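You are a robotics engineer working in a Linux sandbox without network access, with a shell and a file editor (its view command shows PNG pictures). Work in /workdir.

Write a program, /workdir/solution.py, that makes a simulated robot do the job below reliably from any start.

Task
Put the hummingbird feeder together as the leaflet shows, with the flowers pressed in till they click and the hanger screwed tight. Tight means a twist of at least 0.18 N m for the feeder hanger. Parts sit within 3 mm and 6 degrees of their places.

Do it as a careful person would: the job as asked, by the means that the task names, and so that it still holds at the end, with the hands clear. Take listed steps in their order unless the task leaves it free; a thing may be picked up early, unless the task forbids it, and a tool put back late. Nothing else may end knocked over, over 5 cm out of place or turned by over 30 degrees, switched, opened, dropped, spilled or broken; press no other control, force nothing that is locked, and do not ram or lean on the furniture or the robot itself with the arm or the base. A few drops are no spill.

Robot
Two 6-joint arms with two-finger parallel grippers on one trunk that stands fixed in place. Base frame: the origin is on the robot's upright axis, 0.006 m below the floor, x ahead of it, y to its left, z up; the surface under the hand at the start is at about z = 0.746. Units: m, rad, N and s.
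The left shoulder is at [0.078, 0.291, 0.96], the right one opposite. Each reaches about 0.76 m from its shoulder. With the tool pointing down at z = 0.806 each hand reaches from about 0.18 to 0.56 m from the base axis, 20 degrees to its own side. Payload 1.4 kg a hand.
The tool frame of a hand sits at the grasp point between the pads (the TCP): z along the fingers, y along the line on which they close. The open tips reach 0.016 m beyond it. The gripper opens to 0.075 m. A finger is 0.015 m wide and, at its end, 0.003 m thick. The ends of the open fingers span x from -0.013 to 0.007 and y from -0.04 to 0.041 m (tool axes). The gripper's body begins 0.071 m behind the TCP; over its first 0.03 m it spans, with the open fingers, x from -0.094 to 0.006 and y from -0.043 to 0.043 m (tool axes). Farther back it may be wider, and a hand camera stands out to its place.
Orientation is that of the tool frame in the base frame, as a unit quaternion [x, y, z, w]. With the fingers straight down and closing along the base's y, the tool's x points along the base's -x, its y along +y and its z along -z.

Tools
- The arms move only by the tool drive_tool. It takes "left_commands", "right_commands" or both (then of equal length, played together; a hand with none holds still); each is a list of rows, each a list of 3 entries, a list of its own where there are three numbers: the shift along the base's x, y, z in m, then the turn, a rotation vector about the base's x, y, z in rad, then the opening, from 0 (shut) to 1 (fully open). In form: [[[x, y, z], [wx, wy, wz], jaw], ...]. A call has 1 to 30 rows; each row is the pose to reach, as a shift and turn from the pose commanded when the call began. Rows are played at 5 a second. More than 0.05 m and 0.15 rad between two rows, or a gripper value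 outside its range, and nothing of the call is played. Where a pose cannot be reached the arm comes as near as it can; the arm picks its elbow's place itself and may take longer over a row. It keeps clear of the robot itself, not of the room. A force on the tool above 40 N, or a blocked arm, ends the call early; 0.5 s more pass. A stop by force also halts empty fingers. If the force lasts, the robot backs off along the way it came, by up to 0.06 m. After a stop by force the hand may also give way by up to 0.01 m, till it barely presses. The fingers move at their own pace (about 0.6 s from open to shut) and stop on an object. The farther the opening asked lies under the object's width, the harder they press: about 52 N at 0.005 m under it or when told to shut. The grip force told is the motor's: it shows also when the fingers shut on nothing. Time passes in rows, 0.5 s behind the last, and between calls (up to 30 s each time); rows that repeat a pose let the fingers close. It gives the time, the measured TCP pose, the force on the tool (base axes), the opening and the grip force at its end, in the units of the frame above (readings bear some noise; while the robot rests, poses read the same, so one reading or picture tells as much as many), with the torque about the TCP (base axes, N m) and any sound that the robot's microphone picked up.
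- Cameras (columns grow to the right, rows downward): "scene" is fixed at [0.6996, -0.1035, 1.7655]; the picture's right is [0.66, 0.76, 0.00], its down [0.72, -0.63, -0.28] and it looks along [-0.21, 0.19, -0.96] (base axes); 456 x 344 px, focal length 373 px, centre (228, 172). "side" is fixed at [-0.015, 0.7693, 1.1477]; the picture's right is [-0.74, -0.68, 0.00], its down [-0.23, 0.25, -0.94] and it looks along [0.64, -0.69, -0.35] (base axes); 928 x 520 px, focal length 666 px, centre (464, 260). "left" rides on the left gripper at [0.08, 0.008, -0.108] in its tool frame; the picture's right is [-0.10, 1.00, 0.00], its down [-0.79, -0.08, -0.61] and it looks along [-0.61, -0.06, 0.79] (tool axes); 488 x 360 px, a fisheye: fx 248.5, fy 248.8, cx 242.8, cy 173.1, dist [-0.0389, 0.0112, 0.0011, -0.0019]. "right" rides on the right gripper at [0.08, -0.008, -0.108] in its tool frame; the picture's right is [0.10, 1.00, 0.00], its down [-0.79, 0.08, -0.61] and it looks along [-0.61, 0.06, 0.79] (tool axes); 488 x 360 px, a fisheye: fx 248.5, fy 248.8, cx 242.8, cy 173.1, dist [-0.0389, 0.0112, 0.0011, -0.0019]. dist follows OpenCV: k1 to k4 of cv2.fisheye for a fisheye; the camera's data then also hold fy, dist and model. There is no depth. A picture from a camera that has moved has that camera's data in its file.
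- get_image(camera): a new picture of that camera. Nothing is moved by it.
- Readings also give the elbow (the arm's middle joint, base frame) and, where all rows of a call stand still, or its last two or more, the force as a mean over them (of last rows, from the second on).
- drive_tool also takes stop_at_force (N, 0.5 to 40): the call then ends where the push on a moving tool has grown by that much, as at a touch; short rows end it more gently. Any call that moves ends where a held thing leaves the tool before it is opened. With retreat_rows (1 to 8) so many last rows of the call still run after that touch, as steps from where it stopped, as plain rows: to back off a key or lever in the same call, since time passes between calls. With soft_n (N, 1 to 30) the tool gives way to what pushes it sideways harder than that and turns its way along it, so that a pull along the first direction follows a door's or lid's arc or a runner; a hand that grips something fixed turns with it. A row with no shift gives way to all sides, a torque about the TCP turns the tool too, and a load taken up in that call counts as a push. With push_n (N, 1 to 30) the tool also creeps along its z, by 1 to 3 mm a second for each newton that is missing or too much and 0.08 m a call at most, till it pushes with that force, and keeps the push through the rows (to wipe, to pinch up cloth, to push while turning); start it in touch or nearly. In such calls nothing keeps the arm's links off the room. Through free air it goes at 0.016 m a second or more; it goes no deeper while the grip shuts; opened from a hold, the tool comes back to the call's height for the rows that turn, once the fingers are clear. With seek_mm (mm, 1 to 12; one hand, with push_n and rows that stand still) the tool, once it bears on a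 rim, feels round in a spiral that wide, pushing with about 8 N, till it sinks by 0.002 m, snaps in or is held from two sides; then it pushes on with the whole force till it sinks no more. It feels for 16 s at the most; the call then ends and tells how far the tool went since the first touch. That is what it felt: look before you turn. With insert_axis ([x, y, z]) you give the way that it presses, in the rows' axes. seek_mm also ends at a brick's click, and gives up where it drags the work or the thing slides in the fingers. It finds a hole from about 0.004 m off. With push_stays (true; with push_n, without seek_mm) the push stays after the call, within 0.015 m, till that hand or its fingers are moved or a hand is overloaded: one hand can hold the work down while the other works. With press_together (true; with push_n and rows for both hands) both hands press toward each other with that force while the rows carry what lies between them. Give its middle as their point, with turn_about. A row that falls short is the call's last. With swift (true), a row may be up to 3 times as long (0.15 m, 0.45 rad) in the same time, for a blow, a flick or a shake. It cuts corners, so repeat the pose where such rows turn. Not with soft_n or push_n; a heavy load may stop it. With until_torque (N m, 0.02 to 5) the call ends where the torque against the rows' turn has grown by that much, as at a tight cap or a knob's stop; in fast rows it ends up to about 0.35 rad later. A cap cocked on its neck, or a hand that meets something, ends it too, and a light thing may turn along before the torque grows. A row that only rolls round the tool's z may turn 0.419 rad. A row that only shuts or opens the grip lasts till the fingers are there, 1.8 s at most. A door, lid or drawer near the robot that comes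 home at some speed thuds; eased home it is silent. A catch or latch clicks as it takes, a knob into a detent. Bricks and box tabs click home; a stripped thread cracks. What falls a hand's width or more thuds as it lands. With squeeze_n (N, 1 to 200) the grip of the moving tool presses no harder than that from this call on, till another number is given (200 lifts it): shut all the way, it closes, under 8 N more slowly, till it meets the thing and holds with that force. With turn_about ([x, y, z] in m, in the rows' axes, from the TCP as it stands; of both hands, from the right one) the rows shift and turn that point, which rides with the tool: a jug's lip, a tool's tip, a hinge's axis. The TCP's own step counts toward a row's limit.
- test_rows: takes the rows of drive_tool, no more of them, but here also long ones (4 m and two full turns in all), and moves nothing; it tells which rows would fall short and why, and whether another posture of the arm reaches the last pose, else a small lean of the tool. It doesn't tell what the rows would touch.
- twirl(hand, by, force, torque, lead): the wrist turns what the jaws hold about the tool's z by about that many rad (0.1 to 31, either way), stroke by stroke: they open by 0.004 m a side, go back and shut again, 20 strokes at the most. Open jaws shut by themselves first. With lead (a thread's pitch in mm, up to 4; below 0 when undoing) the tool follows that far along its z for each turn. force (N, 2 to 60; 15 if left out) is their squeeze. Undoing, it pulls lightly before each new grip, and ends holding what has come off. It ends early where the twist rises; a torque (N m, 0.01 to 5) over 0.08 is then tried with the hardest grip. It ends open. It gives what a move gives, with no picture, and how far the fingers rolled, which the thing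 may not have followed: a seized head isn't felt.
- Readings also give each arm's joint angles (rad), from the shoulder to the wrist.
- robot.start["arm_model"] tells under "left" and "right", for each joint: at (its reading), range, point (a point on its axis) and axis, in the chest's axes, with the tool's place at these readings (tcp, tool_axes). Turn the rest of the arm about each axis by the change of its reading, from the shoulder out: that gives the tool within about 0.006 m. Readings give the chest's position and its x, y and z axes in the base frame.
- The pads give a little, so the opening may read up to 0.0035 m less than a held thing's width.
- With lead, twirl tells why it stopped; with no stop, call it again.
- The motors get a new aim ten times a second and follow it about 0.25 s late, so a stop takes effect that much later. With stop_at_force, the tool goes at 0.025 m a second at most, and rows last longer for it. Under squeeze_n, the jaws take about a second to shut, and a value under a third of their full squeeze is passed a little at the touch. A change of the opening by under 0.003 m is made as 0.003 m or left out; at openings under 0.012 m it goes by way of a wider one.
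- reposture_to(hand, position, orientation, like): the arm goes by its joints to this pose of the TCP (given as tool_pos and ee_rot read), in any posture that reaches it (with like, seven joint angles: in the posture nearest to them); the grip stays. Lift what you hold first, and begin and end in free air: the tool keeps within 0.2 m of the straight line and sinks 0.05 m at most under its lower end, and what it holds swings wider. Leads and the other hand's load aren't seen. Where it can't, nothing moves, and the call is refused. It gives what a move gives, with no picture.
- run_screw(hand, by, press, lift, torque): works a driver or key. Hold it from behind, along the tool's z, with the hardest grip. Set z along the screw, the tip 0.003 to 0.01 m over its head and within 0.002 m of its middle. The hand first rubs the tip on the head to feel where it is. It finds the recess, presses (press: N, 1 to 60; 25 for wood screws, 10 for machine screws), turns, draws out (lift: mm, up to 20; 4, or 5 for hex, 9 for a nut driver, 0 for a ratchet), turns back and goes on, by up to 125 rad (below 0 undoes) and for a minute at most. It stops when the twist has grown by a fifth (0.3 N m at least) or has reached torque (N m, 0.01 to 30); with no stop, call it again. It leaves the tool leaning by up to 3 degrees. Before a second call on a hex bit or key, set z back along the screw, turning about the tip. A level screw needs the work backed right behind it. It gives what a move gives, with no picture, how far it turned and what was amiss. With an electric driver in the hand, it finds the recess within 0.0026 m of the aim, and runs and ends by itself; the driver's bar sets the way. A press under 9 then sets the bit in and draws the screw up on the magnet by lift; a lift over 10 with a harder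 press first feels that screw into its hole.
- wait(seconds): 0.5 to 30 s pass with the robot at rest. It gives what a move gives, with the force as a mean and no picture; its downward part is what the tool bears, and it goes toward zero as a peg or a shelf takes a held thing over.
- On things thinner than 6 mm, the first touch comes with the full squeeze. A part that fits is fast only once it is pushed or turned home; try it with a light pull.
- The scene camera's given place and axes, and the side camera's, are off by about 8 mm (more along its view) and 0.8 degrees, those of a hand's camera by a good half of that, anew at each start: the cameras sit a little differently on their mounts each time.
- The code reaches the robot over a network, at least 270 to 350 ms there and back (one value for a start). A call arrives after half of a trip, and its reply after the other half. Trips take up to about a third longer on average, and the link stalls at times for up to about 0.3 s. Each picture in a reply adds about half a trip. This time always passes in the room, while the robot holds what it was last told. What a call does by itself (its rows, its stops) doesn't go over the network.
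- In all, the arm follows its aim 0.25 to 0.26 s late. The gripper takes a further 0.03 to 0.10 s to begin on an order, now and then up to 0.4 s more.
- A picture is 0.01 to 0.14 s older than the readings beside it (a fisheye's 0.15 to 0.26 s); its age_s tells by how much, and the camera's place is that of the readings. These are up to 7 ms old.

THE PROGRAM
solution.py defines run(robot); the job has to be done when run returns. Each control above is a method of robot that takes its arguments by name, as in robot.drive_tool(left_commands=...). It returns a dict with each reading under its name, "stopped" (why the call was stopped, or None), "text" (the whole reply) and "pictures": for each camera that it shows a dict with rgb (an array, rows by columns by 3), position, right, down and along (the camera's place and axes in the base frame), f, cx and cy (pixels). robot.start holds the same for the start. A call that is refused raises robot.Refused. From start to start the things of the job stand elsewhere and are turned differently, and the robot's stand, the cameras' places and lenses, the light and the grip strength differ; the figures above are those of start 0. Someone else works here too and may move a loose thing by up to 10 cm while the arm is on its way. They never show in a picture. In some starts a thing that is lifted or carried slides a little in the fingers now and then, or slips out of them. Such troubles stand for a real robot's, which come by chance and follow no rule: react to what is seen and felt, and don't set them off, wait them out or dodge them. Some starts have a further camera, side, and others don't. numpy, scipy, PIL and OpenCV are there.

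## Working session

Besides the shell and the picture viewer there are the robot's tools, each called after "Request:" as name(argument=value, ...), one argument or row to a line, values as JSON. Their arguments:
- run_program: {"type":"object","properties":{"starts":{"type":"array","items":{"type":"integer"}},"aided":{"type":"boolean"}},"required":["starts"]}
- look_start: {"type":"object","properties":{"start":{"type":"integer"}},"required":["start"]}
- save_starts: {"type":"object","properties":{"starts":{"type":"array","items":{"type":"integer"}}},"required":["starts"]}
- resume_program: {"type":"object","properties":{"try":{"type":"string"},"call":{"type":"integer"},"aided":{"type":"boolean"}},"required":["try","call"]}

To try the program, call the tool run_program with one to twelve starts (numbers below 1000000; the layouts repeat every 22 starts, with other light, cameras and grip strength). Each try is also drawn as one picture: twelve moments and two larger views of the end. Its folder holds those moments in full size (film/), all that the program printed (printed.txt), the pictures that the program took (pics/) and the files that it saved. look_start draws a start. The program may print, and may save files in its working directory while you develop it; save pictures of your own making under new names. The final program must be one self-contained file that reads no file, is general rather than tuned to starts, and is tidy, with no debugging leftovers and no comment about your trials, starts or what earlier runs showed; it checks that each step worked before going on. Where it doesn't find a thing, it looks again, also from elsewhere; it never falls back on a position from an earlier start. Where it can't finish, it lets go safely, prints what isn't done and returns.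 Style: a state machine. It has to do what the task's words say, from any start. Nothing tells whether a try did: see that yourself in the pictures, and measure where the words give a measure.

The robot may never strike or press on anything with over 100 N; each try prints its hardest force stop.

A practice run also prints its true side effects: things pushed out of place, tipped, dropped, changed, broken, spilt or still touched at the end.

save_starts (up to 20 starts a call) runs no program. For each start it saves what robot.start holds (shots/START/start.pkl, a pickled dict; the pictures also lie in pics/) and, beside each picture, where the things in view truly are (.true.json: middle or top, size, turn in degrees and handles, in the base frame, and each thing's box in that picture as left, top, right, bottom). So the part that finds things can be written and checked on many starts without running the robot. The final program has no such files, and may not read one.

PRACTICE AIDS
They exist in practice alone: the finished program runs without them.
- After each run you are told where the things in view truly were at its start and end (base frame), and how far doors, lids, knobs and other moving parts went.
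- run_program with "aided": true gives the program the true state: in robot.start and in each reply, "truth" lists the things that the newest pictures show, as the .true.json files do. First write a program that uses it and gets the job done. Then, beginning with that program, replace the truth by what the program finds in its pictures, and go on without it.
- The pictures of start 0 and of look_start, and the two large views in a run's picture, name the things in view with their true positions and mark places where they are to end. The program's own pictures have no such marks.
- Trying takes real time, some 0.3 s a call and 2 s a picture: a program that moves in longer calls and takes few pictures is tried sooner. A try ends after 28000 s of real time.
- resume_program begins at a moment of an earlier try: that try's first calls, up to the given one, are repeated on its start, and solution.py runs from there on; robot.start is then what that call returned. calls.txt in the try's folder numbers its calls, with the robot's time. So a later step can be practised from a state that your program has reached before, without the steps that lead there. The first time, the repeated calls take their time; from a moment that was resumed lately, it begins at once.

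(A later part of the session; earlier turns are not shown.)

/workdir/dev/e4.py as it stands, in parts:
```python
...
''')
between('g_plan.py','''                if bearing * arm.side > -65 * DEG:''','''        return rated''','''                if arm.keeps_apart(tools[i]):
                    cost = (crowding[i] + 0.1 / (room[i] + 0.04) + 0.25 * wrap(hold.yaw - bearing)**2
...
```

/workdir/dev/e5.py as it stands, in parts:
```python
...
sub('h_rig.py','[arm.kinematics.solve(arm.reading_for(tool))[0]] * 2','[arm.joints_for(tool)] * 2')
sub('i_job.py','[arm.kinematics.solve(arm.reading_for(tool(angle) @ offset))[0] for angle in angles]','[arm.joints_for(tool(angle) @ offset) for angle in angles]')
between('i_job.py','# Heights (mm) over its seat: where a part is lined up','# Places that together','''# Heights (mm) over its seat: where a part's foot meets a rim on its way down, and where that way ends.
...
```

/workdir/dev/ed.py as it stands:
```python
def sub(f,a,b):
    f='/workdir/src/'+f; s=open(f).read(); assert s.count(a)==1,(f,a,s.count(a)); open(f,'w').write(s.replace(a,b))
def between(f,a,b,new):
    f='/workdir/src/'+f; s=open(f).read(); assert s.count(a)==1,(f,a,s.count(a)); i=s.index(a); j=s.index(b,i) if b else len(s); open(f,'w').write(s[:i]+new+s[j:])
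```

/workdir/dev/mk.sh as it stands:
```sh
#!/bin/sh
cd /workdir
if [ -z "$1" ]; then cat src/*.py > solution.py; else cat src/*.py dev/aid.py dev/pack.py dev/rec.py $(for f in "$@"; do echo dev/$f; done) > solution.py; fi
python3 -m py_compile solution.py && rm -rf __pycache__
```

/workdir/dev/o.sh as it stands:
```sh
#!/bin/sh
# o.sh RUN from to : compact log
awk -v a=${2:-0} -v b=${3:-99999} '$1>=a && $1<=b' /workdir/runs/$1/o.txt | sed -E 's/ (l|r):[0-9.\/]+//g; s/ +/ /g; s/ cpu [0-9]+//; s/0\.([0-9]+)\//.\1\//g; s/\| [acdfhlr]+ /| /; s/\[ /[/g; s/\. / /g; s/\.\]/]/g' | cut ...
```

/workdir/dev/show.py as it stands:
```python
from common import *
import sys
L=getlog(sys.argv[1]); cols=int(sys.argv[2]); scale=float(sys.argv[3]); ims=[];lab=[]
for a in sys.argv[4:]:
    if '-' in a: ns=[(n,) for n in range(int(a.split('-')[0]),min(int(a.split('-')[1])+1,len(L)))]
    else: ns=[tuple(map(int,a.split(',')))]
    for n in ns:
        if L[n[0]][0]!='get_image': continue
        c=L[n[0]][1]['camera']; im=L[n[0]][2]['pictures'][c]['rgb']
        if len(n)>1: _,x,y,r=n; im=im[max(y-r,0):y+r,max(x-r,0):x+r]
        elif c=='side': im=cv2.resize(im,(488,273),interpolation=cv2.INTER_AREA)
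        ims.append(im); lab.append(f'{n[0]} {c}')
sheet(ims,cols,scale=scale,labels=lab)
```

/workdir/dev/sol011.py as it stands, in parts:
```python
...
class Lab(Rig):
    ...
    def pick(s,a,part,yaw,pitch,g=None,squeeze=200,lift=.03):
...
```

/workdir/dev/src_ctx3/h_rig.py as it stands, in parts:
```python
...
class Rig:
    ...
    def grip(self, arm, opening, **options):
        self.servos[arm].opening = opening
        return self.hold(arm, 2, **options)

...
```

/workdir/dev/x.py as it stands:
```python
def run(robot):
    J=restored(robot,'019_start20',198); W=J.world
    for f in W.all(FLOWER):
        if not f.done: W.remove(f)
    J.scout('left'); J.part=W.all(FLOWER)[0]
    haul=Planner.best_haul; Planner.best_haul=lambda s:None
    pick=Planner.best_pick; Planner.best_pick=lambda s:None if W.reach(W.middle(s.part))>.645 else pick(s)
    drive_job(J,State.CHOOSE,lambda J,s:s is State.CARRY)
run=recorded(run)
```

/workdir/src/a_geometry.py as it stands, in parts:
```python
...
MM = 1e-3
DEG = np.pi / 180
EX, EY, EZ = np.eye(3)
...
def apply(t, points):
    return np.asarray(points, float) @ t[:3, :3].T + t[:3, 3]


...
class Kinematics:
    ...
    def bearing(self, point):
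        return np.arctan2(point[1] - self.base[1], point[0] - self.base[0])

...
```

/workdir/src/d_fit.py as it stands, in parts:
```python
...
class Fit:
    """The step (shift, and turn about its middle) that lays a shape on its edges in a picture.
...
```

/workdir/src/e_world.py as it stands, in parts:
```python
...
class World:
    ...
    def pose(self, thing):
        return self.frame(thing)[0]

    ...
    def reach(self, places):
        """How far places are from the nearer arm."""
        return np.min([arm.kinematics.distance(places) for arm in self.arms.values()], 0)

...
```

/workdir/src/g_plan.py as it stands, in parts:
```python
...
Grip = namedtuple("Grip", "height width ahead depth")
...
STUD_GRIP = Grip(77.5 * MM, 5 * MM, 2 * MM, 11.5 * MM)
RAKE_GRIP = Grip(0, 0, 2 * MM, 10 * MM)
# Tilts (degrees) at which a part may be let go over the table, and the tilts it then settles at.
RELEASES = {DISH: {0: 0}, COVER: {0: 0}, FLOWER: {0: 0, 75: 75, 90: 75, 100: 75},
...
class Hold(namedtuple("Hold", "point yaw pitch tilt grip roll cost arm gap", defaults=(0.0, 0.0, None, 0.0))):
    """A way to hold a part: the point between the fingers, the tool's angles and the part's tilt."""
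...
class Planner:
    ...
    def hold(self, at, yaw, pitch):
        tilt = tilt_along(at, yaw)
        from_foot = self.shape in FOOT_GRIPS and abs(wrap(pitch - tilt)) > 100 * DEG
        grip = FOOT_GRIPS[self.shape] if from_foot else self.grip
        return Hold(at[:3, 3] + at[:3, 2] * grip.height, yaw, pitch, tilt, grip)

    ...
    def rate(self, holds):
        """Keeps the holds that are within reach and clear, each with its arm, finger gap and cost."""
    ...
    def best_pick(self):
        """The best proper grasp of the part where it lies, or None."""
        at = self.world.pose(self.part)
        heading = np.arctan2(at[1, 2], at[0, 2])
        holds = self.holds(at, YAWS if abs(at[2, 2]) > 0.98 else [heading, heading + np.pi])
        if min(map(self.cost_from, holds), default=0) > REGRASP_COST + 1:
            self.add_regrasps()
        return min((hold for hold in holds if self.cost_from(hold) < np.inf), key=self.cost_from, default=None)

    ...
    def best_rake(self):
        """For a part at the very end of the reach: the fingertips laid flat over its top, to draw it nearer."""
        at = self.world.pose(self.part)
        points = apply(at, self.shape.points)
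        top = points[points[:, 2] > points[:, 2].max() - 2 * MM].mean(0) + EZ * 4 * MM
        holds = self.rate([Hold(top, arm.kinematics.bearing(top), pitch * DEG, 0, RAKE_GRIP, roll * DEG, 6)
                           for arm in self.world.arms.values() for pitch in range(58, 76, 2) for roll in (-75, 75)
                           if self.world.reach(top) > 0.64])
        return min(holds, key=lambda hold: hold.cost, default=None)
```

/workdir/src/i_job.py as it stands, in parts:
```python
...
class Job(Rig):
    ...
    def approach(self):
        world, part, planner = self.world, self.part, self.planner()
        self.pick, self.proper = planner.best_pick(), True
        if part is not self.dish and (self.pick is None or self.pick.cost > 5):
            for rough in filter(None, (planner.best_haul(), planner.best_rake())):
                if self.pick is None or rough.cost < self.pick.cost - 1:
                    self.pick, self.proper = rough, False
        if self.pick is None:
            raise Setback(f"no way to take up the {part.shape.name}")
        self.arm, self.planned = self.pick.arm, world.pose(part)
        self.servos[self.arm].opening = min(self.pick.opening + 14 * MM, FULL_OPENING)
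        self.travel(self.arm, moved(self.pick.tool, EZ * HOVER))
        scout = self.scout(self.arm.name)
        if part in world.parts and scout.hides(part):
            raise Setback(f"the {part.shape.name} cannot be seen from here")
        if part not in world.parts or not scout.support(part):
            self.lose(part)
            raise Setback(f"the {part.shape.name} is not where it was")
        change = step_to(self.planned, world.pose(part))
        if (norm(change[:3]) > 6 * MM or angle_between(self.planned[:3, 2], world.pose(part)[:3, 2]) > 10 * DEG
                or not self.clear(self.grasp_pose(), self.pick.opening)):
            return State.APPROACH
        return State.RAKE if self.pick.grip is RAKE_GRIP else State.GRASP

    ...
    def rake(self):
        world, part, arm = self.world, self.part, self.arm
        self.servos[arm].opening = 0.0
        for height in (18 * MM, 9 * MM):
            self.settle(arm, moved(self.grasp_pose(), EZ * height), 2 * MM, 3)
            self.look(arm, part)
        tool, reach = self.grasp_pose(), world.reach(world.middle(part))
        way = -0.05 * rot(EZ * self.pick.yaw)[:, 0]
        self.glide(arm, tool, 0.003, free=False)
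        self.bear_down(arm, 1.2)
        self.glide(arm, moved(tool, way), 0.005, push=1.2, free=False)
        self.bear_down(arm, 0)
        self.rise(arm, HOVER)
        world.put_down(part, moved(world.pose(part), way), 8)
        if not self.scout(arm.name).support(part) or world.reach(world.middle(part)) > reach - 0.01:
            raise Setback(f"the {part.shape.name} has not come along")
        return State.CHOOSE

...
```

View /workdir/dev/a.png

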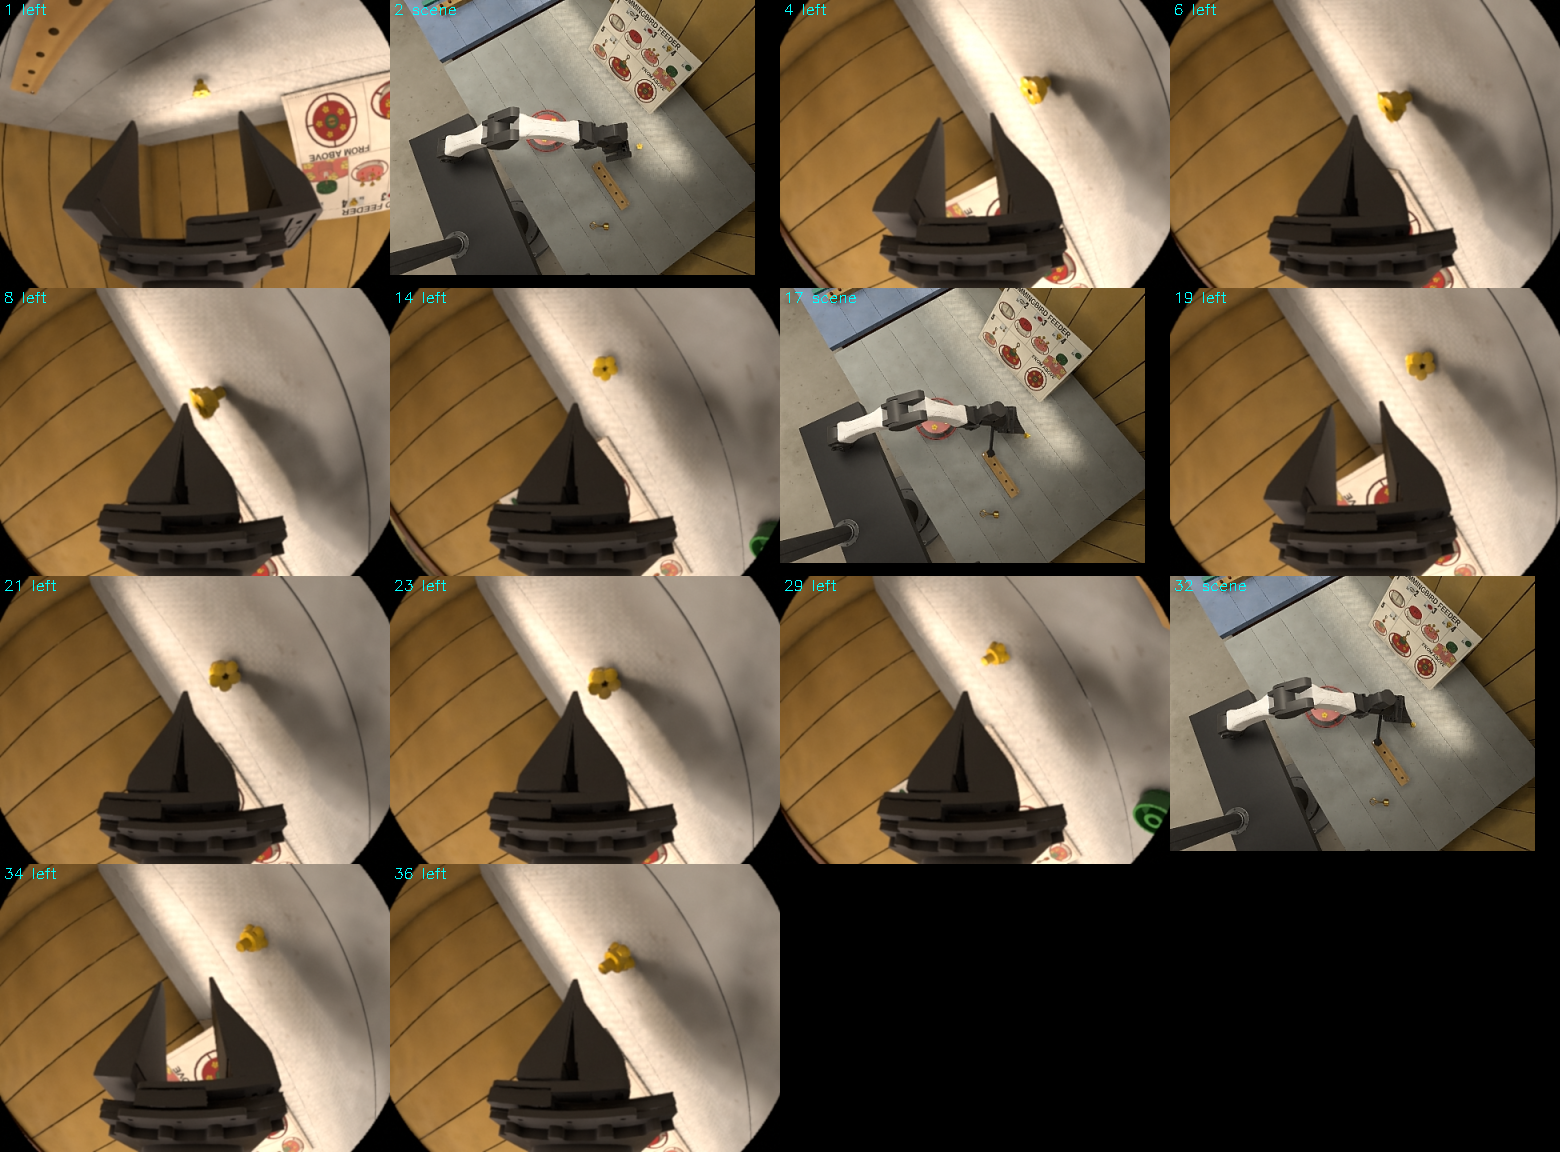

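```bash
cd /workdir/dev && cat > e1.py <<'E'
from ed import *
sub('g_plan.py','''RAKE_GRIP = Grip(0, 0, 2 * MM, 10 * MM)
''','''RAKE_GRIPS = [Grip(0, 0, 2 * MM, depth * MM) for depth in (5, 10)]
''')
between('g_plan.py','''        at = self.world.pose(self.part)
        points = apply(at, self.shape.points)
        top''',None,'''        points = apply(self.world.pose(self.part), self.shape.points)
        top = points[points[:, 2] > points[:, 2].max() - 2 * MM].mean(0)
        ways = product(self.world.arms.values(), range(60, 76, 2), (-75, 75), enumerate(RAKE_GRIPS, 6))
        holds = self.rate([Hold(top + EZ * (9 * MM - 0.4 * grip.depth), arm.kinematics.bearing(top), pitch * DEG, 0,
                                grip, roll * DEG, cost) for arm, pitch, roll, (cost, grip) in ways])
        return min(holds, key=lambda hold: hold.cost) if holds and self.world.reach(top) > 0.64 else None


''')
sub('i_job.py','self.pick.grip is RAKE_GRIP','self.pick.grip in RAKE_GRIPS')
E
python3 e1.py; sed -i 's/lambda J,s:s is State.CARRY/lambda J,s:s is State.GRASP or J.setbacks>2/' x.py; ./mk.sh trace.py res.py x.py
```

```text
(no output)
```

Request:
resume_program(
  try="019_start20",
  call=197,
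  aided=true,
)

```text
start 20: the program ran to its end; ended at 412 s after 35 calls; force stops 0; side effects: none; picture: runs/021_start20/film.png
truly, at the start (base frame, m): feeder dish middle [0.417, 0.178, 0.78], turned 2.0 degrees; feeder cover middle [0.656, 0.352, 0.755], turned -119.0 degrees; ant guard middle [0.567, 0.186, 0.748], turned -101.0 degrees; feeder flower middle [0.588, 0.048, 0.751], turned 155.0 degrees; feeder flower middle [0.424, -0.055, 0.751], turned 122.0 degrees; feeder flower middle [0.375, 0.03, 0.751], turned -137.0 degrees; feeder flower middle [0.725, 0.02, 0.751], turned 61.0 degrees; feeder flower middle [0.492, -0.039, 0.751], turned -17.0 degrees; feeder hanger middle [0.425, -0.18, 0.749], turned -120.0 degrees
truly, at the end (base frame, m): feeder dish middle [0.411, 0.259, 0.78], turned 2.0 degrees; feeder cover middle [0.411, 0.26, 0.778], turned -124.0 degrees; ant guard middle [0.567, 0.186, 0.748], turned -101.0 degrees; feeder flower middle [0.386, 0.222, 0.775], turned -159.0 degrees; feeder flower middle [0.454, 0.275, 0.775], turned 165.0 degrees; feeder flower middle [0.439, 0.224, 0.775], turned -107.0 degrees; feeder flower middle [0.643, 0.09, 0.751], turned -17.0 degrees; feeder flower middle [0.368, 0.272, 0.775], turned 13.0 degrees; feeder hanger middle [0.425, -0.18, 0.749], turned -120.0 degrees; leaflet middle [0.895, 0.349, 0.873], turned -78.0 degrees
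rake the flower has not come along
approach no way to take up the flower
approach no way to take up the flower
```

```bash
cd /workdir/dev && ./o.sh 021_start20 0 30 | grep -vE "==|scene"
```

```text
0 removed flower [723 20 743]
1 adopt? flower 0.64 [727 19 748] 0
1 scout left l86 r85 f66 | miss -
4 scout left F88 | miss [726 19 749] t0 e[1 -1 -2] T0
4 pinch flower l [727 19 767] y-23 p64 t0 r-75 g20 c9.1
6 look F86 | [726 19 749] t0 e[1 -1 -2] T0
8 look F82 | [726 20 749] t0 e[1 -0 -2] T0
9 push 0 dev [-0.1 -0.5 -0.2] F [-2 1 0] M -0.01
10 push 1 dev [-4.4 1.3 -10.4] F [3 -1 -1] M -0.02
11 push 1 dev [-6.8 3.0 -16.1] F [2 -1 -1] M 0.03
12 push 0 dev [-1.7 0.8 -4.8] F [1 -2 -1] M -0.02
14 removed flower [680 39 737]
14 adopt? flower 0.90 [684 75 748] 180
14 scout left f88 | miss -
14 !! SETBACK rake the flower has not come along
15 push 0 dev [-0.8 1.3 -5.0] F [0 -0 -1] M 0.0
16 known a[566 187 746] t0 e[-1 1 -2] T0; h[421 -182 746] t103 e[-4 -2 -3] T102; f[682 74 749] t180 e[-1 0 -2] T180
19 scout left F86 | miss [684 75 749] t180 e[1 1 -2] T180
19 pinch flower l [682 74 767] y-20 p60 t0 r75 g20 c7.9
21 look F85 | [683 75 749] t180 e[0 1 -2] T180
23 look F87 | [683 75 749] t180 e[-0 1 -2] T180
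24 push 0 dev [0.4 0.7 1.2] F [0 -0 -0] M 0.0
25 push 1 dev [-0.2 -0.2 -0.4] F [1 -0 1] M 0.03
26 push 1 dev [3.1 0.8 1.7] F [2 -1 2] M -0.02
27 push 0 dev [1.8 0.7 2.2] F [-1 0 0] M -0.03
29 scout left r70 F86 | miss [642 91 749] t180 e[-1 1 -2] T180
30 !! SETBACK approach no way to take up the flower
30 pick flower None
```

```bash
cd /workdir/dev && cat > e1.py <<'E'
from ed import *
sub('g_plan.py','''RAKE_GRIPS = [Grip(0, 0, 2 * MM, depth * MM) for depth in (5, 10)]
''','''RAKE_GRIP = Grip(0, 0, 2 * MM, 9.5 * MM)
''')
between('g_plan.py','''        top = points[points''',None,'''        top = points[points[:, 2] > points[:, 2].max() - 2 * MM].mean(0) + EZ * 4 * MM
        ways = product(self.world.arms.values(), range(58, 76, 2), (-75, 75)) if self.world.reach(top) > 0.64 else []
        holds = self.rate([Hold(top, arm.kinematics.bearing(top), pitch * DEG, 0, RAKE_GRIP, roll * DEG, 8)
                           for arm, pitch, roll in ways])
        return min(holds, key=lambda hold: hold.cost, default=None)


''')
sub('i_job.py','self.pick.grip in RAKE_GRIPS','self.pick.grip is RAKE_GRIP')
sub('i_job.py','has not come along"','has not slid along with the fingertips"')
E
python3 e1.py; ./mk.sh trace.py
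```

```text
(no output)
```

Request:
run_program(
  starts=[20,3,7,10,18,21,6,14],
  aided=true,
)

```text
start 20: the program ran to its end; ended at 1070 s after 543 calls; force stops 0; side effects: none; picture: runs/022_start20/film.png
truly, at the start (base frame, m): feeder dish middle [0.417, 0.178, 0.78], turned 2.0 degrees; feeder cover middle [0.656, 0.352, 0.755], turned -119.0 degrees; ant guard middle [0.567, 0.186, 0.748], turned -101.0 degrees; feeder flower middle [0.588, 0.048, 0.751], turned 155.0 degrees; feeder flower middle [0.424, -0.055, 0.751], turned 122.0 degrees; feeder flower middle [0.375, 0.03, 0.751], turned -137.0 degrees; feeder flower middle [0.725, 0.02, 0.751], turned 61.0 degrees; feeder flower middle [0.492, -0.039, 0.751], turned -17.0 degrees; feeder hanger middle [0.425, -0.18, 0.749], turned -120.0 degrees
truly, at the end (base frame, m): feeder dish middle [0.409, 0.18, 0.78], turned -34.0 degrees; feeder cover middle [0.408, 0.181, 0.778], turned -168.0 degrees; ant guard middle [0.408, 0.18, 0.802], turned -136.0 degrees; feeder flower middle [0.386, 0.22, 0.775], turned 136.0 degrees; feeder flower middle [0.403, 0.136, 0.775], turned 102.0 degrees; feeder flower middle [0.449, 0.162, 0.775], turned -143.0 degrees; feeder flower middle [0.438, 0.214, 0.775], turned -76.0 degrees; feeder flower middle [0.364, 0.171, 0.775], turned -18.0 degrees; feeder hanger middle [0.409, 0.18, 0.847], turned -31.0 degrees
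grasp: the flower is not between the fingers
grasp: stopped in row 2 (left hand): the held thing left the tool; the commanded pose is now the measured one
The feeder is put together.

start 3: the program ran to its end; ended at 802 s after 422 calls; force stops 0; side effects: none; picture: runs/022_start3/film.png
truly, at the start (base frame, m): feeder dish middle [0.613, 0.114, 0.775], turned -156.0 degrees; feeder cover middle [0.552, 0.355, 0.75], turned 151.0 degrees; ant guard middle [0.456, -0.103, 0.742], turned -103.0 degrees; feeder flower middle [0.576, -0.043, 0.746], turned 48.0 degrees; feeder flower middle [0.469, -0.222, 0.746], turned -140.0 degrees; feeder flower middle [0.403, 0.128, 0.746], turned 46.0 degrees; feeder flower middle [0.371, 0.061, 0.746], turned -66.0 degrees; feeder flower middle [0.453, 0.062, 0.746], turned -76.0 degrees; feeder hanger middle [0.664, -0.259, 0.743], turned -120.0 degrees
truly, at the end (base frame, m): feeder dish middle [0.298, -0.083, 0.775], turned 114.0 degrees; feeder cover middle [0.298, -0.083, 0.773], turned 41.0 degrees; ant guard middle [0.298, -0.083, 0.796], turned -132.0 degrees; feeder flower middle [0.28, -0.041, 0.769], turned 91.0 degrees; feeder flower middle [0.253, -0.087, 0.769], turned -117.0 degrees; feeder flower middle [0.332, -0.053, 0.769], turned -31.0 degrees; feeder flower middle [0.337, -0.106, 0.769], turned -109.0 degrees; feeder flower middle [0.288, -0.127, 0.769], turned -166.0 degrees; feeder hanger middle [0.298, -0.083, 0.841], turned 12.0 degrees
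The feeder is put together.

start 7: the program ran to its end; ended at 796 s after 424 calls; force stops 0; side effects: none; picture: runs/022_start7/film.png
truly, at the start (base frame, m): feeder dish middle [0.377, 0.112, 0.777], turned -43.0 degrees; feeder cover middle [0.724, 0.317, 0.752], turned 100.0 degrees; ant guard middle [0.491, -0.278, 0.745], turned -126.0 degrees; feeder flower middle [0.59, -0.196, 0.748], turned -84.0 degrees; feeder flower middle [0.578, -0.125, 0.748], turned -60.0 degrees; feeder flower middle [0.546, 0.118, 0.748], turned -73.0 degrees; feeder flower middle [0.364, -0.078, 0.748], turned 40.0 degrees; feeder flower middle [0.435, -0.061, 0.748], turned 163.0 degrees; feeder hanger middle [0.655, 0.009, 0.746], turned 48.0 degrees
truly, at the end (base frame, m): feeder dish middle [0.378, 0.111, 0.777], turned -89.0 degrees; feeder cover middle [0.379, 0.111, 0.775], turned 20.0 degrees; ant guard middle [0.379, 0.112, 0.799], turned -108.0 degrees; feeder flower middle [0.377, 0.156, 0.771], turned -45.0 degrees; feeder flower middle [0.421, 0.127, 0.771], turned -75.0 degrees; feeder flower middle [0.354, 0.074, 0.771], turned -145.0 degrees; feeder flower middle [0.407, 0.076, 0.771], turned 9.0 degrees; feeder flower middle [0.335, 0.123, 0.771], turned 179.0 degrees; feeder hanger middle [0.378, 0.111, 0.843], turned 93.0 degrees
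The feeder is put together.

start 10: the program ran to its end; ended at 1018 s after 528 calls; force stops 0; side effects: none; picture: runs/022_start10/film.png
truly, at the start (base frame, m): feeder dish middle [0.469, 0.11, 0.771], turned -103.0 degrees; feeder cover middle [0.448, 0.407, 0.746], turned 151.0 degrees; ant guard middle [0.536, -0.15, 0.738], turned 119.0 degrees; feeder flower middle [0.673, 0.042, 0.742], turned -83.0 degrees; feeder flower middle [0.615, 0.039, 0.742], turned -162.0 degrees; feeder flower middle [0.417, -0.146, 0.742], turned 122.0 degrees; feeder flower middle [0.348, -0.036, 0.742], turned 103.0 degrees; feeder flower middle [0.263, -0.026, 0.742], turned -24.0 degrees; feeder hanger middle [0.677, 0.18, 0.74], turned -138.0 degrees
truly, at the end (base frame, m): feeder dish middle [0.309, 0.131, 0.771], turned -128.0 degrees; feeder cover middle [0.309, 0.131, 0.769], turned 89.0 degrees; ant guard middle [0.309, 0.131, 0.792], turned 139.0 degrees; feeder flower middle [0.353, 0.144, 0.765], turned -61.0 degrees; feeder flower middle [0.31, 0.176, 0.765], turned 158.0 degrees; feeder flower middle [0.282, 0.095, 0.765], turned 144.0 degrees; feeder flower middle [0.335, 0.094, 0.765], turned 79.0 degrees; feeder flower middle [0.267, 0.146, 0.765], turned 154.0 degrees; feeder hanger middle [0.309, 0.131, 0.837], turned -100.0 degrees
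insert: stopped in row 7 (left hand): the held thing left the tool; the commanded pose is now the measured one
approach: the flower is not where it was
The feeder is put together.

start 18: the program ran to its end; ended at 1032 s after 519 calls; force stops 0; side effects: none; picture: runs/022_start18/film.png
truly, at the start (base frame, m): feeder dish middle [0.574, 0.061, 0.772], turned 177.0 degrees; feeder cover middle [0.557, 0.329, 0.747], turned 72.0 degrees; ant guard middle [0.63, -0.232, 0.74], turned -109.0 degrees; feeder flower middle [0.536, -0.264, 0.743], turned 139.0 degrees; feeder flower middle [0.404, -0.255, 0.743], turned 161.0 degrees; feeder flower middle [0.593, -0.303, 0.743], turned 15.0 degrees; feeder flower middle [0.489, -0.115, 0.743], turned 118.0 degrees; feeder flower middle [0.346, 0.037, 0.743], turned -130.0 degrees; feeder hanger middle [0.369, -0.351, 0.741], turned -66.0 degrees
truly, at the end (base frame, m): feeder dish middle [0.289, -0.118, 0.772], turned 89.0 degrees; feeder cover middle [0.289, -0.118, 0.77], turned -40.0 degrees; ant guard middle [0.288, -0.118, 0.794], turned -124.0 degrees; feeder flower middle [0.278, -0.074, 0.767], turned 152.0 degrees; feeder flower middle [0.323, -0.147, 0.767], turned 118.0 degrees; feeder flower middle [0.272, -0.159, 0.767], turned -56.0 degrees; feeder flower middle [0.244, -0.114, 0.767], turned 83.0 degrees; feeder flower middle [0.327, -0.094, 0.767], turned 157.0 degrees; feeder hanger middle [0.289, -0.118, 0.839], turned -32.0 degrees
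carry: no place for the hanger as it is held
carry: no place for the hanger as it is held
The feeder is put together.

start 21: the program ran to its end; ended at 903 s after 468 calls; force stops 0; side effects: none; picture: runs/022_start21/film.png
truly, at the start (base frame, m): feeder dish middle [0.468, 0.117, 0.788], turned -115.0 degrees; feeder cover middle [0.599, 0.413, 0.763], turned 0.0 degrees; ant guard middle [0.637, 0.166, 0.756], turned 71.0 degrees; feeder flower middle [0.482, -0.19, 0.759], turned -94.0 degrees; feeder flower middle [0.304, 0.077, 0.759], turned -52.0 degrees; feeder flower middle [0.657, 0.086, 0.759], turned -156.0 degrees; feeder flower middle [0.515, -0.079, 0.759], turned -4.0 degrees; feeder flower middle [0.36, -0.209, 0.759], turned -129.0 degrees; feeder hanger middle [0.476, -0.312, 0.757], turned -120.0 degrees
truly, at the end (base frame, m): feeder dish middle [0.295, -0.076, 0.788], turned 155.0 degrees; feeder cover middle [0.295, -0.077, 0.786], turned -131.0 degrees; ant guard middle [0.295, -0.077, 0.809], turned -35.0 degrees; feeder flower middle [0.254, -0.059, 0.782], turned -99.0 degrees; feeder flower middle [0.319, -0.115, 0.782], turned -140.0 degrees; feeder flower middle [0.299, -0.032, 0.782], turned 89.0 degrees; feeder flower middle [0.266, -0.111, 0.782], turned -19.0 degrees; feeder flower middle [0.339, -0.066, 0.782], turned -157.0 degrees; feeder hanger middle [0.295, -0.076, 0.854], turned -49.0 degrees
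grasp: stopped in row 7 (left hand): the held thing left the tool; the commanded pose is now the measured one
grasp: stopped in row 7 (right hand): the held thing left the tool; the commanded pose is now the measured one
The feeder is put together.

start 6: the program ran to its end; ended at 1469 s after 734 calls; force stops 0; side effects: none; picture: runs/022_start6/film.png
truly, at the start (base frame, m): feeder dish middle [0.39, 0.226, 0.775], turned -15.0 degrees; feeder cover middle [0.523, 0.504, 0.75], turned 24.0 degrees; ant guard middle [0.626, -0.094, 0.742], turned -133.0 degrees; feeder flower middle [0.502, 0.104, 0.746], turned 3.0 degrees; feeder flower middle [0.524, -0.124, 0.746], turned -6.0 degrees; feeder flower middle [0.596, -0.005, 0.746], turned -11.0 degrees; feeder flower middle [0.537, -0.24, 0.746], turned -119.0 degrees; feeder flower middle [0.44, 0.025, 0.746], turned -130.0 degrees; feeder hanger middle [0.335, 0.003, 0.744], turned 77.0 degrees
truly, at the end (base frame, m): feeder dish middle [0.285, -0.144, 0.775], turned 159.0 degrees; feeder cover middle [0.285, -0.144, 0.773], turned 167.0 degrees; ant guard middle [0.285, -0.144, 0.796], turned 130.0 degrees; feeder flower middle [0.327, -0.127, 0.769], turned -66.0 degrees; feeder flower middle [0.315, -0.178, 0.769], turned -101.0 degrees; feeder flower middle [0.282, -0.099, 0.769], turned -108.0 degrees; feeder flower middle [0.262, -0.183, 0.769], turned 133.0 degrees; feeder flower middle [0.242, -0.134, 0.769], turned 99.0 degrees; feeder hanger middle [0.285, -0.144, 0.841], turned 50.0 degrees
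set_down: stopped in row 19 (right hand): the held thing left the tool; the commanded pose is now the measured one
set_down: stopped in row 23 (right hand): the held thing left the tool; the commanded pose is now the measured one
set_down: stopped in row 16 (left hand): the held thing left the tool; the commanded pose is now the measured one
insert: the hanger does not go in
The feeder is put together.

start 14: the program ran to its end; ended at 862 s after 438 calls; force stops 0; side effects: none; picture: runs/022_start14/film.png
truly, at the start (base frame, m): feeder dish middle [0.421, 0.16, 0.775], turned -107.0 degrees; feeder cover middle [0.558, 0.37, 0.75], turned -74.0 degrees; ant guard middle [0.59, 0.0, 0.742], turned 169.0 degrees; feeder flower middle [0.329, -0.178, 0.746], turned 128.0 degrees; feeder flower middle [0.516, -0.157, 0.746], turned -64.0 degrees; feeder flower middle [0.421, -0.151, 0.746], turned 31.0 degrees; feeder flower middle [0.348, -0.118, 0.746], turned -50.0 degrees; feeder flower middle [0.547, -0.213, 0.746], turned 85.0 degrees; feeder hanger middle [0.345, -0.03, 0.743], turned -67.0 degrees
truly, at the end (base frame, m): feeder dish middle [0.291, 0.113, 0.775], turned -155.0 degrees; feeder cover middle [0.291, 0.112, 0.773], turned -155.0 degrees; ant guard middle [0.291, 0.113, 0.796], turned -177.0 degrees; feeder flower middle [0.25, 0.093, 0.769], turned 156.0 degrees; feeder flower middle [0.26, 0.145, 0.769], turned 26.0 degrees; feeder flower middle [0.335, 0.104, 0.769], turned 33.0 degrees; feeder flower middle [0.296, 0.068, 0.769], turned -50.0 degrees; feeder flower middle [0.312, 0.152, 0.769], turned 163.0 degrees; feeder hanger middle [0.291, 0.113, 0.841], turned -49.0 degrees
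carry: no place for the hanger as it is held
The feeder is put together.
```

```bash
cd /workdir/dev && grep -c BUMP ../runs/022*/o.txt | tr '\n' ' '; echo; ctx(){ grep -vE "push|scene|known" ../runs/$1/o.txt | grep -B$3 -A$4 "$2" | sed -E 's/ +/ /g; s/ cpu [0-9]+//' | cut -c1-150; }; ctx 022_start18 "no place" 8 0; echo; ctx 022_start14 "no place" 8 0; echo;  ctx 022_start20 "SETBACK" 7 4; echo; grep -B48 -A3 "not go in" ../runs/022_start6/o.txt | cut -c1-120
```

```text
../runs/022_start10/o.txt:0 ../runs/022_start14/o.txt:0 ../runs/022_start18/o.txt:0 ../runs/022_start20/o.txt:0 ../runs/022_start21/o.txt:0 ../runs/022_start3/o.txt:0 ../runs/022_start6/o.txt:29 ../runs/022_start7/o.txt:0 
329 scout right l87 r95 d80 c82 H87 a73 f65 f70 | miss [370 -350 742] t101 e[1 1 1] T102
329 pick hanger r [393 -340 747] y24 p50 t101 r0 g20 c1.1
329 == GRASP hanger t 633
331 look l88 r93 d78 c70 H78 a86 f55 | [370 -350 742] t102 e[1 1 1] T102
333 look l88 r93 d65 c63 H78 a76 f53 | [370 -350 742] t102 e[1 1 1] T102
335 shut [27.0] 51.1
337 look l81 r91 d79 c85 H53 a74 f54 f69 | [368 -350 770] t101 e[1 1 1] T101
337 == CARRY hanger t 647
337 !! SETBACK carry no place for the hanger as it is held
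--
349 scout right l81 r96 d94 H89 f54 | miss [336 -464 742] t102 e[2 0 1] T102
349 pick hanger r [361 -459 747] y12 p50 t102 r0 g20 c1.1
349 == GRASP hanger t 673
351 look l79 r96 d86 H88 f30! | [336 -464 742] t102 e[2 0 1] T102
354 look l84 r96 d79 H79 f12! | [336 -464 742] t102 e[2 0 1] T102
356 shut [27.0] 50.3
358 look l79 r96 d88 H62 f68 | [335 -463 772] t102 e[2 0 2] T102
358 == CARRY hanger t 689
358 !! SETBACK carry no place for the hanger as it is held

286 scout left l81 d64 r93 c80 a53 H84 f80 f68 f73 | miss [346 -27 744] t102 e[1 3 1] T102
286 pick hanger l [369 -18 749] y23 p50 t102 r0 g20 c1.3
286 == GRASP hanger t 530
288 look l79 d50 r93 c56 a84 H86 f80 f70 | [346 -27 744] t102 e[1 3 1] T102
291 look l81 d62 r94 c55 a59 H77 f35! | [346 -27 744] t102 e[1 3 1] T102
293 shut [27.1] 56.7
295 look l76 d55 r93 c76 a86 H69 f74 f68 f54 | [345 -25 770] t102 e[2 2 1] T102
295 == CARRY hanger t 547
295 !! SETBACK carry no place for the hanger as it is held

200 look l73 d77 c86 a81 F84 f75 f73 f72 h63 | [368 202 775] t3 e[-3 0 0] T0
200 == CHOOSE flower t 372
201 == APPROACH flower t 372
203 scout left r96 F82 | miss [725 18 751] t0 e[-0 -2 0] T0
203 pinch flower l [725 18 759] y-31 p58 t0 r44 g9 c9.3
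203 == GRASP flower t 379
208 look r96 F33! | [725 18 751] t0 e[3 1 -1] T23
208 !! SETBACK grasp the flower is not between the fingers
208 == RECOVER flower t 387
213 adopt? flower 0.69 [716 9 747] 73
213 scout left l85 r86 F74 | miss [714 9 748] t73 e[0 -2 -1] T72
213 == SEARCH flower t 396
--
226 == CHOOSE flower t 423
227 == APPROACH flower t 423
229 scout left l83 F84 | miss [684 36 751] t180 e[-0 -2 -0] T180
229 pinch flower l [683 35 751] y-23 p52 t0 r0 g20 c2.1
229 == GRASP flower t 438
231 look l85 F87 | [684 36 751] t180 e[-0 -2 -0] T180
234 look l83 F74 | [684 36 751] t180 e[-0 -2 -0] T180
236 !! SETBACK grasp stopped in row 2 (left hand): the held thing left the tool; the comman
236 == RECOVER flower t 450
241 removed flower [684 36 762]
241 adopt? flower 0.85 [640 73 750] 180
241 scout left l88 r80 f85 | miss -

539 BUMP dev [3.3 0.2 17.2] F [-1 0 13] M -0.02
540 look d89 r65 c95 a74 H23! f94 f91 f85 f86 | [302 -133 875] t3 e[2 -0 23] T3
541 BUMP dev [2.3 0.7 17.6] F [-2 1 15] M 0.0
542 BUMP dev [2.4 0.7 17.5] F [-2 -0 14] M -0.01
543 look d90 r67 c95 a71 H22! f89 f94 f89 f85 | [302 -134 875] t3 e[2 -1 23] T3
544 BUMP dev [3.4 0.7 17.8] F [-3 -0 14] M -0.01
545 BUMP dev [3.3 0.7 17.7] F [-2 -0 12] M -0.08
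546 BUMP dev [3.3 0.7 17.6] F [-2 -0 12] M 0.01
547 push 0 dev [3.5 0.5 26.8] F [-4 0 21] M -0.01
548 push 2 dev [3.4 1.9 24.5] F [-2 -1 19] M 0.08
549 push 2 dev [5.9 0.9 24.3] F [-2 -0 19] M 0.03
550 push 2 dev [7.6 0.6 24.5] F [-2 1 20] M -0.03
551 push 2 dev [8.4 1.7 24.3] F [-1 -1 17] M 0.04
552 push 2 dev [10.2 2.0 24.3] F [-1 -0 19] M -0.02
553 push 2 dev [11.4 2.2 24.4] F [-2 -0 18] M 0.03
554 BUMP dev [1.4 -1.7 14.2] F [-3 -1 11] M -0.04
555 BUMP dev [5.7 -0.4 17.0] F [-2 -1 13] M 0.01
556 look d89 r68 c97 a73 H26! f93 f94 f92 f72 | [305 -134 875] t3 e[2 -1 22] T3
557 BUMP dev [4.7 -0.1 17.6] F [-3 0 13] M 0.02
558 BUMP dev [4.6 -0.1 17.4] F [-1 -1 13] M -0.04
559 look d91 r67 c95 a72 H23! f94 f89 f90 f85 | [306 -134 875] t2 e[3 -1 23] T2
560 BUMP dev [4.7 0.4 17.8] F [-1 0 12] M 0.02
561 BUMP dev [4.9 0.2 17.7] F [-3 0 16] M 0.01
562 BUMP dev [4.9 0.2 17.6] F [-1 -1 15] M -0.04
563 push 0 dev [5.0 0.3 26.9] F [-3 1 22] M -0.03
564 push 2 dev [6.8 -0.6 24.4] F [-2 -0 20] M 0.02
565 push 2 dev [8.1 0.3 24.5] F [-2 0 18] M 0.04
566 push 2 dev [10.4 0.7 24.6] F [-1 0 18] M -0.02
567 push 2 dev [11.7 1.4 24.6] F [-1 -1 18] M 0.01
568 push 2 dev [13.8 1.6 24.6] F [-2 0 20] M 0.0
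569 push 2 dev [14.8 2.7 24.8] F [-1 0 20] M -0.02
570 BUMP dev [0.6 -1.4 14.2] F [-3 -1 8] M 0.01
571 BUMP dev [6.9 -1.0 17.2] F [-2 -0 12] M -0.04
572 look d90 r65 c97 a71 H28! f89 f93 f91 f90 | [308 -134 875] t3 e[3 -1 22] T3
573 BUMP dev [5.8 -0.4 17.5] F [-2 1 16] M -0.01
574 BUMP dev [5.7 -0.5 17.5] F [-1 -1 14] M -0.04
575 look d91 r66 c97 a71 H30! f92 f91 f88 f87 | [308 -134 875] t3 e[3 -1 23] T2
576 BUMP dev [5.6 -0.4 17.7] F [-2 -0 12] M -0.01
577 BUMP dev [5.8 0.2 17.7] F [-2 -1 11] M -0.02
578 BUMP dev [5.8 0.2 17.7] F [-1 -1 11] M -0.02
579 push 0 dev [6.1 0.0 26.7] F [-2 0 22] M -0.03
580 push 2 dev [7.4 0.6 24.3] F [-2 -1 19] M 0.05
581 push 2 dev [9.8 0.0 24.1] F [-1 1 20] M 0.0
582 push 2 dev [12.1 -0.2 24.2] F [-1 -1 20] M 0.0
583 push 2 dev [12.7 1.1 24.3] F [-0 -1 18] M -0.01
584 push 2 dev [15.0 0.9 24.7] F [0 1 17] M 0.02
585 push 2 dev [16.2 2.1 24.2] F [-0 -1 18] M 0.0
586 BUMP dev [1.1 -1.5 14.2] F [-2 0 10] M 0.01
586 !! SETBACK insert the hanger does not go in
586 == RECOVER hanger cpu 186 t 1161
587 push 0 dev [1.0 -1.2 14.2] F [-2 -0 9] M 0.0
588 scout scene l82 r89 d95 c98 a95 | miss  [306 -134 876] t7 e[1 -1 23] T6
```

```bash
cd /workdir/dev && ./o.sh 022_start6 490 527 | grep -v known | cut -c1-140; ./o.sh 022_start6 586 625 | grep -v known | cut -c1-140; python3 show.py 022_start6 4 .75 510-526 588-600
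```

```text
491 look d76 c94 a81 H76 f82 f79 f83 f82 | [339 3 744] t102 e[4 0 0] T102
495 look d75 c92 a94 H76 f87 f85 f84 | [339 3 744] t102 e[4 0 0] T102
497 shut [26.9] 57.7
499 look d73 c93 a82 H71 f83 f81 f85 f88 | [340 4 774] t100 e[4 0 0] T101
499 == CARRY hanger t 994
499 goal r [500 -270 753] y0 p50 t-15 r0 g20 c0.9 SET_DOWN
499 == SET_DOWN hanger t 994
501 scout right l78 r96 H34! | miss [503 -269 805] t15 e[6 -0 1] T17
502 look l78 r94 H36! | [503 -270 805] t15 e[6 -1 1] T17
504 push 0 dev [-1.3 -1.2 -0.3] F [0 1 1] M -0.03
507 scout right l81 r81 H78 | miss [494 -271 772] t0 e[6 0 1] T0
507 == CHOOSE hanger t 1013
508 scout scene l83 r88 d95 c98 a91 | miss [494 -271 772] t0 e[6 0 1] T0
508 == APPROACH hanger t 1013
510 scout right l77 r71 H83 | miss [494 -271 772] t0 e[6 0 1] T0
510 pick hanger r [494 -271 746] y0 p0 t-0 r0 g20 c0.2
510 == GRASP hanger t 1017
512 look l77 r71 H82 | [494 -271 772] t0 e[6 0 1] T0
515 look l82 r73 H82 | [494 -271 772] t0 e[6 0 1] T0
517 shut [26.7] 57.2
519 look l78 r72 H16! | [493 -271 800] t0 e[5 1 25] T1
519 == CARRY hanger t 1033
519 goal r [300 -135 816] y125 p0 t0 r0 g20 c0.9 INSERT
519 == INSERT hanger t 1033
521 scout right d86 r64! c94 a68 H19! f92 f85 f90 f85 | miss [301 -134 878] t1 e[5 -1 25] T2
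522 look d86 r59! c93 a70 H20! f92 f89 f86 f86 | [301 -134 878] t1 e[5 -1 25] T2
523 BUMP dev [1.1 1.1 17.5] F [-2 1 16] M -0.02
524 look d86 r64 c94 a71 H21! f93 f90 f87 f88 | [300 -133 875] t1 e[4 -1 23] T2
525 BUMP dev [1.2 1.2 17.8] F [-2 0 13] M -0.03
526 BUMP dev [0.9 1.5 17.8] F [-1 -0 15] M -0.02
527 look d87 r64 c96 a73 H21! f95 f89 f89 f79 | [300 -133 875] t1 e[4 -1 23] T2
586 BUMP dev [1.1 -1.5 14.2] F [-2 0 10] M 0.01
586 !! SETBACK insert the hanger does not go in
586 == RECOVER hanger t 1161
587 push 0 dev [1.0 -1.2 14.2] F [-2 -0 9] M 0.0
588 scout scene l82 r89 d95 c98 a95 | miss [306 -134 876] t7 e[1 -1 23] T6
588 == SET_DOWN hanger t 1163
590 scout right d84 r80 c82 H27! f69 f72 | miss [470 -288 802] t0 e[5 1 24] T3
591 look d84 r76 c77 H25! f69 f69 | [470 -288 802] t0 e[5 1 24] T3
592 BUMP dev [1.1 0.0 16.5] F [0 1 10] M 0.0
593 push 0 dev [0.8 -0.1 21.0] F [0 1 10] M -0.04
596 adopt? hanger 0.82 [471 -288 771] 0
596 scout right d85 r81 c75 H82 a82 f74 f74 | miss [471 -288 772] t0 e[6 -0 1] T0
596 == CHOOSE hanger t 1178
597 scout scene l83 r89 d94 c98 a94 | miss [471 -288 772] t0 e[6 -0 1] T0
597 == APPROACH hanger t 1178
599 scout right d85 r72 c75 H84 f73 f82 | miss [471 -288 772] t0 e[6 -0 1] T0
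599 pick hanger r [471 -288 746] y30 p0 t-0 r0 g20 c0.2
599 == GRASP hanger t 1183
601 look d82 r69 H82 | [471 -288 772] t0 e[6 -0 1] T0
603 look d82 r67 H83 | [471 -288 772] t0 e[6 -0 1] T0
605 shut [26.9] 57.4
607 look d81 r69 H73 f69 f74 | [471 -289 799] t1 e[6 -0 1] T0
607 == CARRY hanger t 1197
607 goal r [304 -135 816] y124 p0 t0 r0 g20 c0.9 INSERT
607 == INSERT hanger t 1197
609 scout right d87 r70 c95 a73 H62 f91 f89 f91 | miss [303 -135 878] t1 e[4 -0 1] T1
611 look d89 r72 c96 a79 H66 f89 f93 f88 | [304 -133 856] t0 e[5 -1 0] T1
614 look d87 r68 c95 a79 H63 f93 f92 f87 | [303 -134 855] t0 e[5 -1 0] T0
618 push 0 dev [0.5 0.6 2.6] F [0 -1 -0] M -0.03
619 push 2 dev [-0.7 0.2 1.3] F [-1 0 -1] M 0.02
620 push 2 dev [-3.1 -0.4 -1.8] F [1 0 -1] M -0.01
621 push 0 dev [-1.0 -0.6 0.3] F [-0 -0 -0] M -0.02
621 == SCREW hanger t 1221
622 push 9 dev [-2.7 -0.2 -1.8] F [-1 -0 6] M 0.02
623 push 9 dev [-2.9 -0.5 -3.2] F [-1 -0 4] M -0.02
624 push 9 dev [-2.1 -0.7 -2.8] F [0 -0 5] M 0.0
625 push 9 dev [-2.4 -0.5 -2.5] F [-1 -1 4] M 0.02
```

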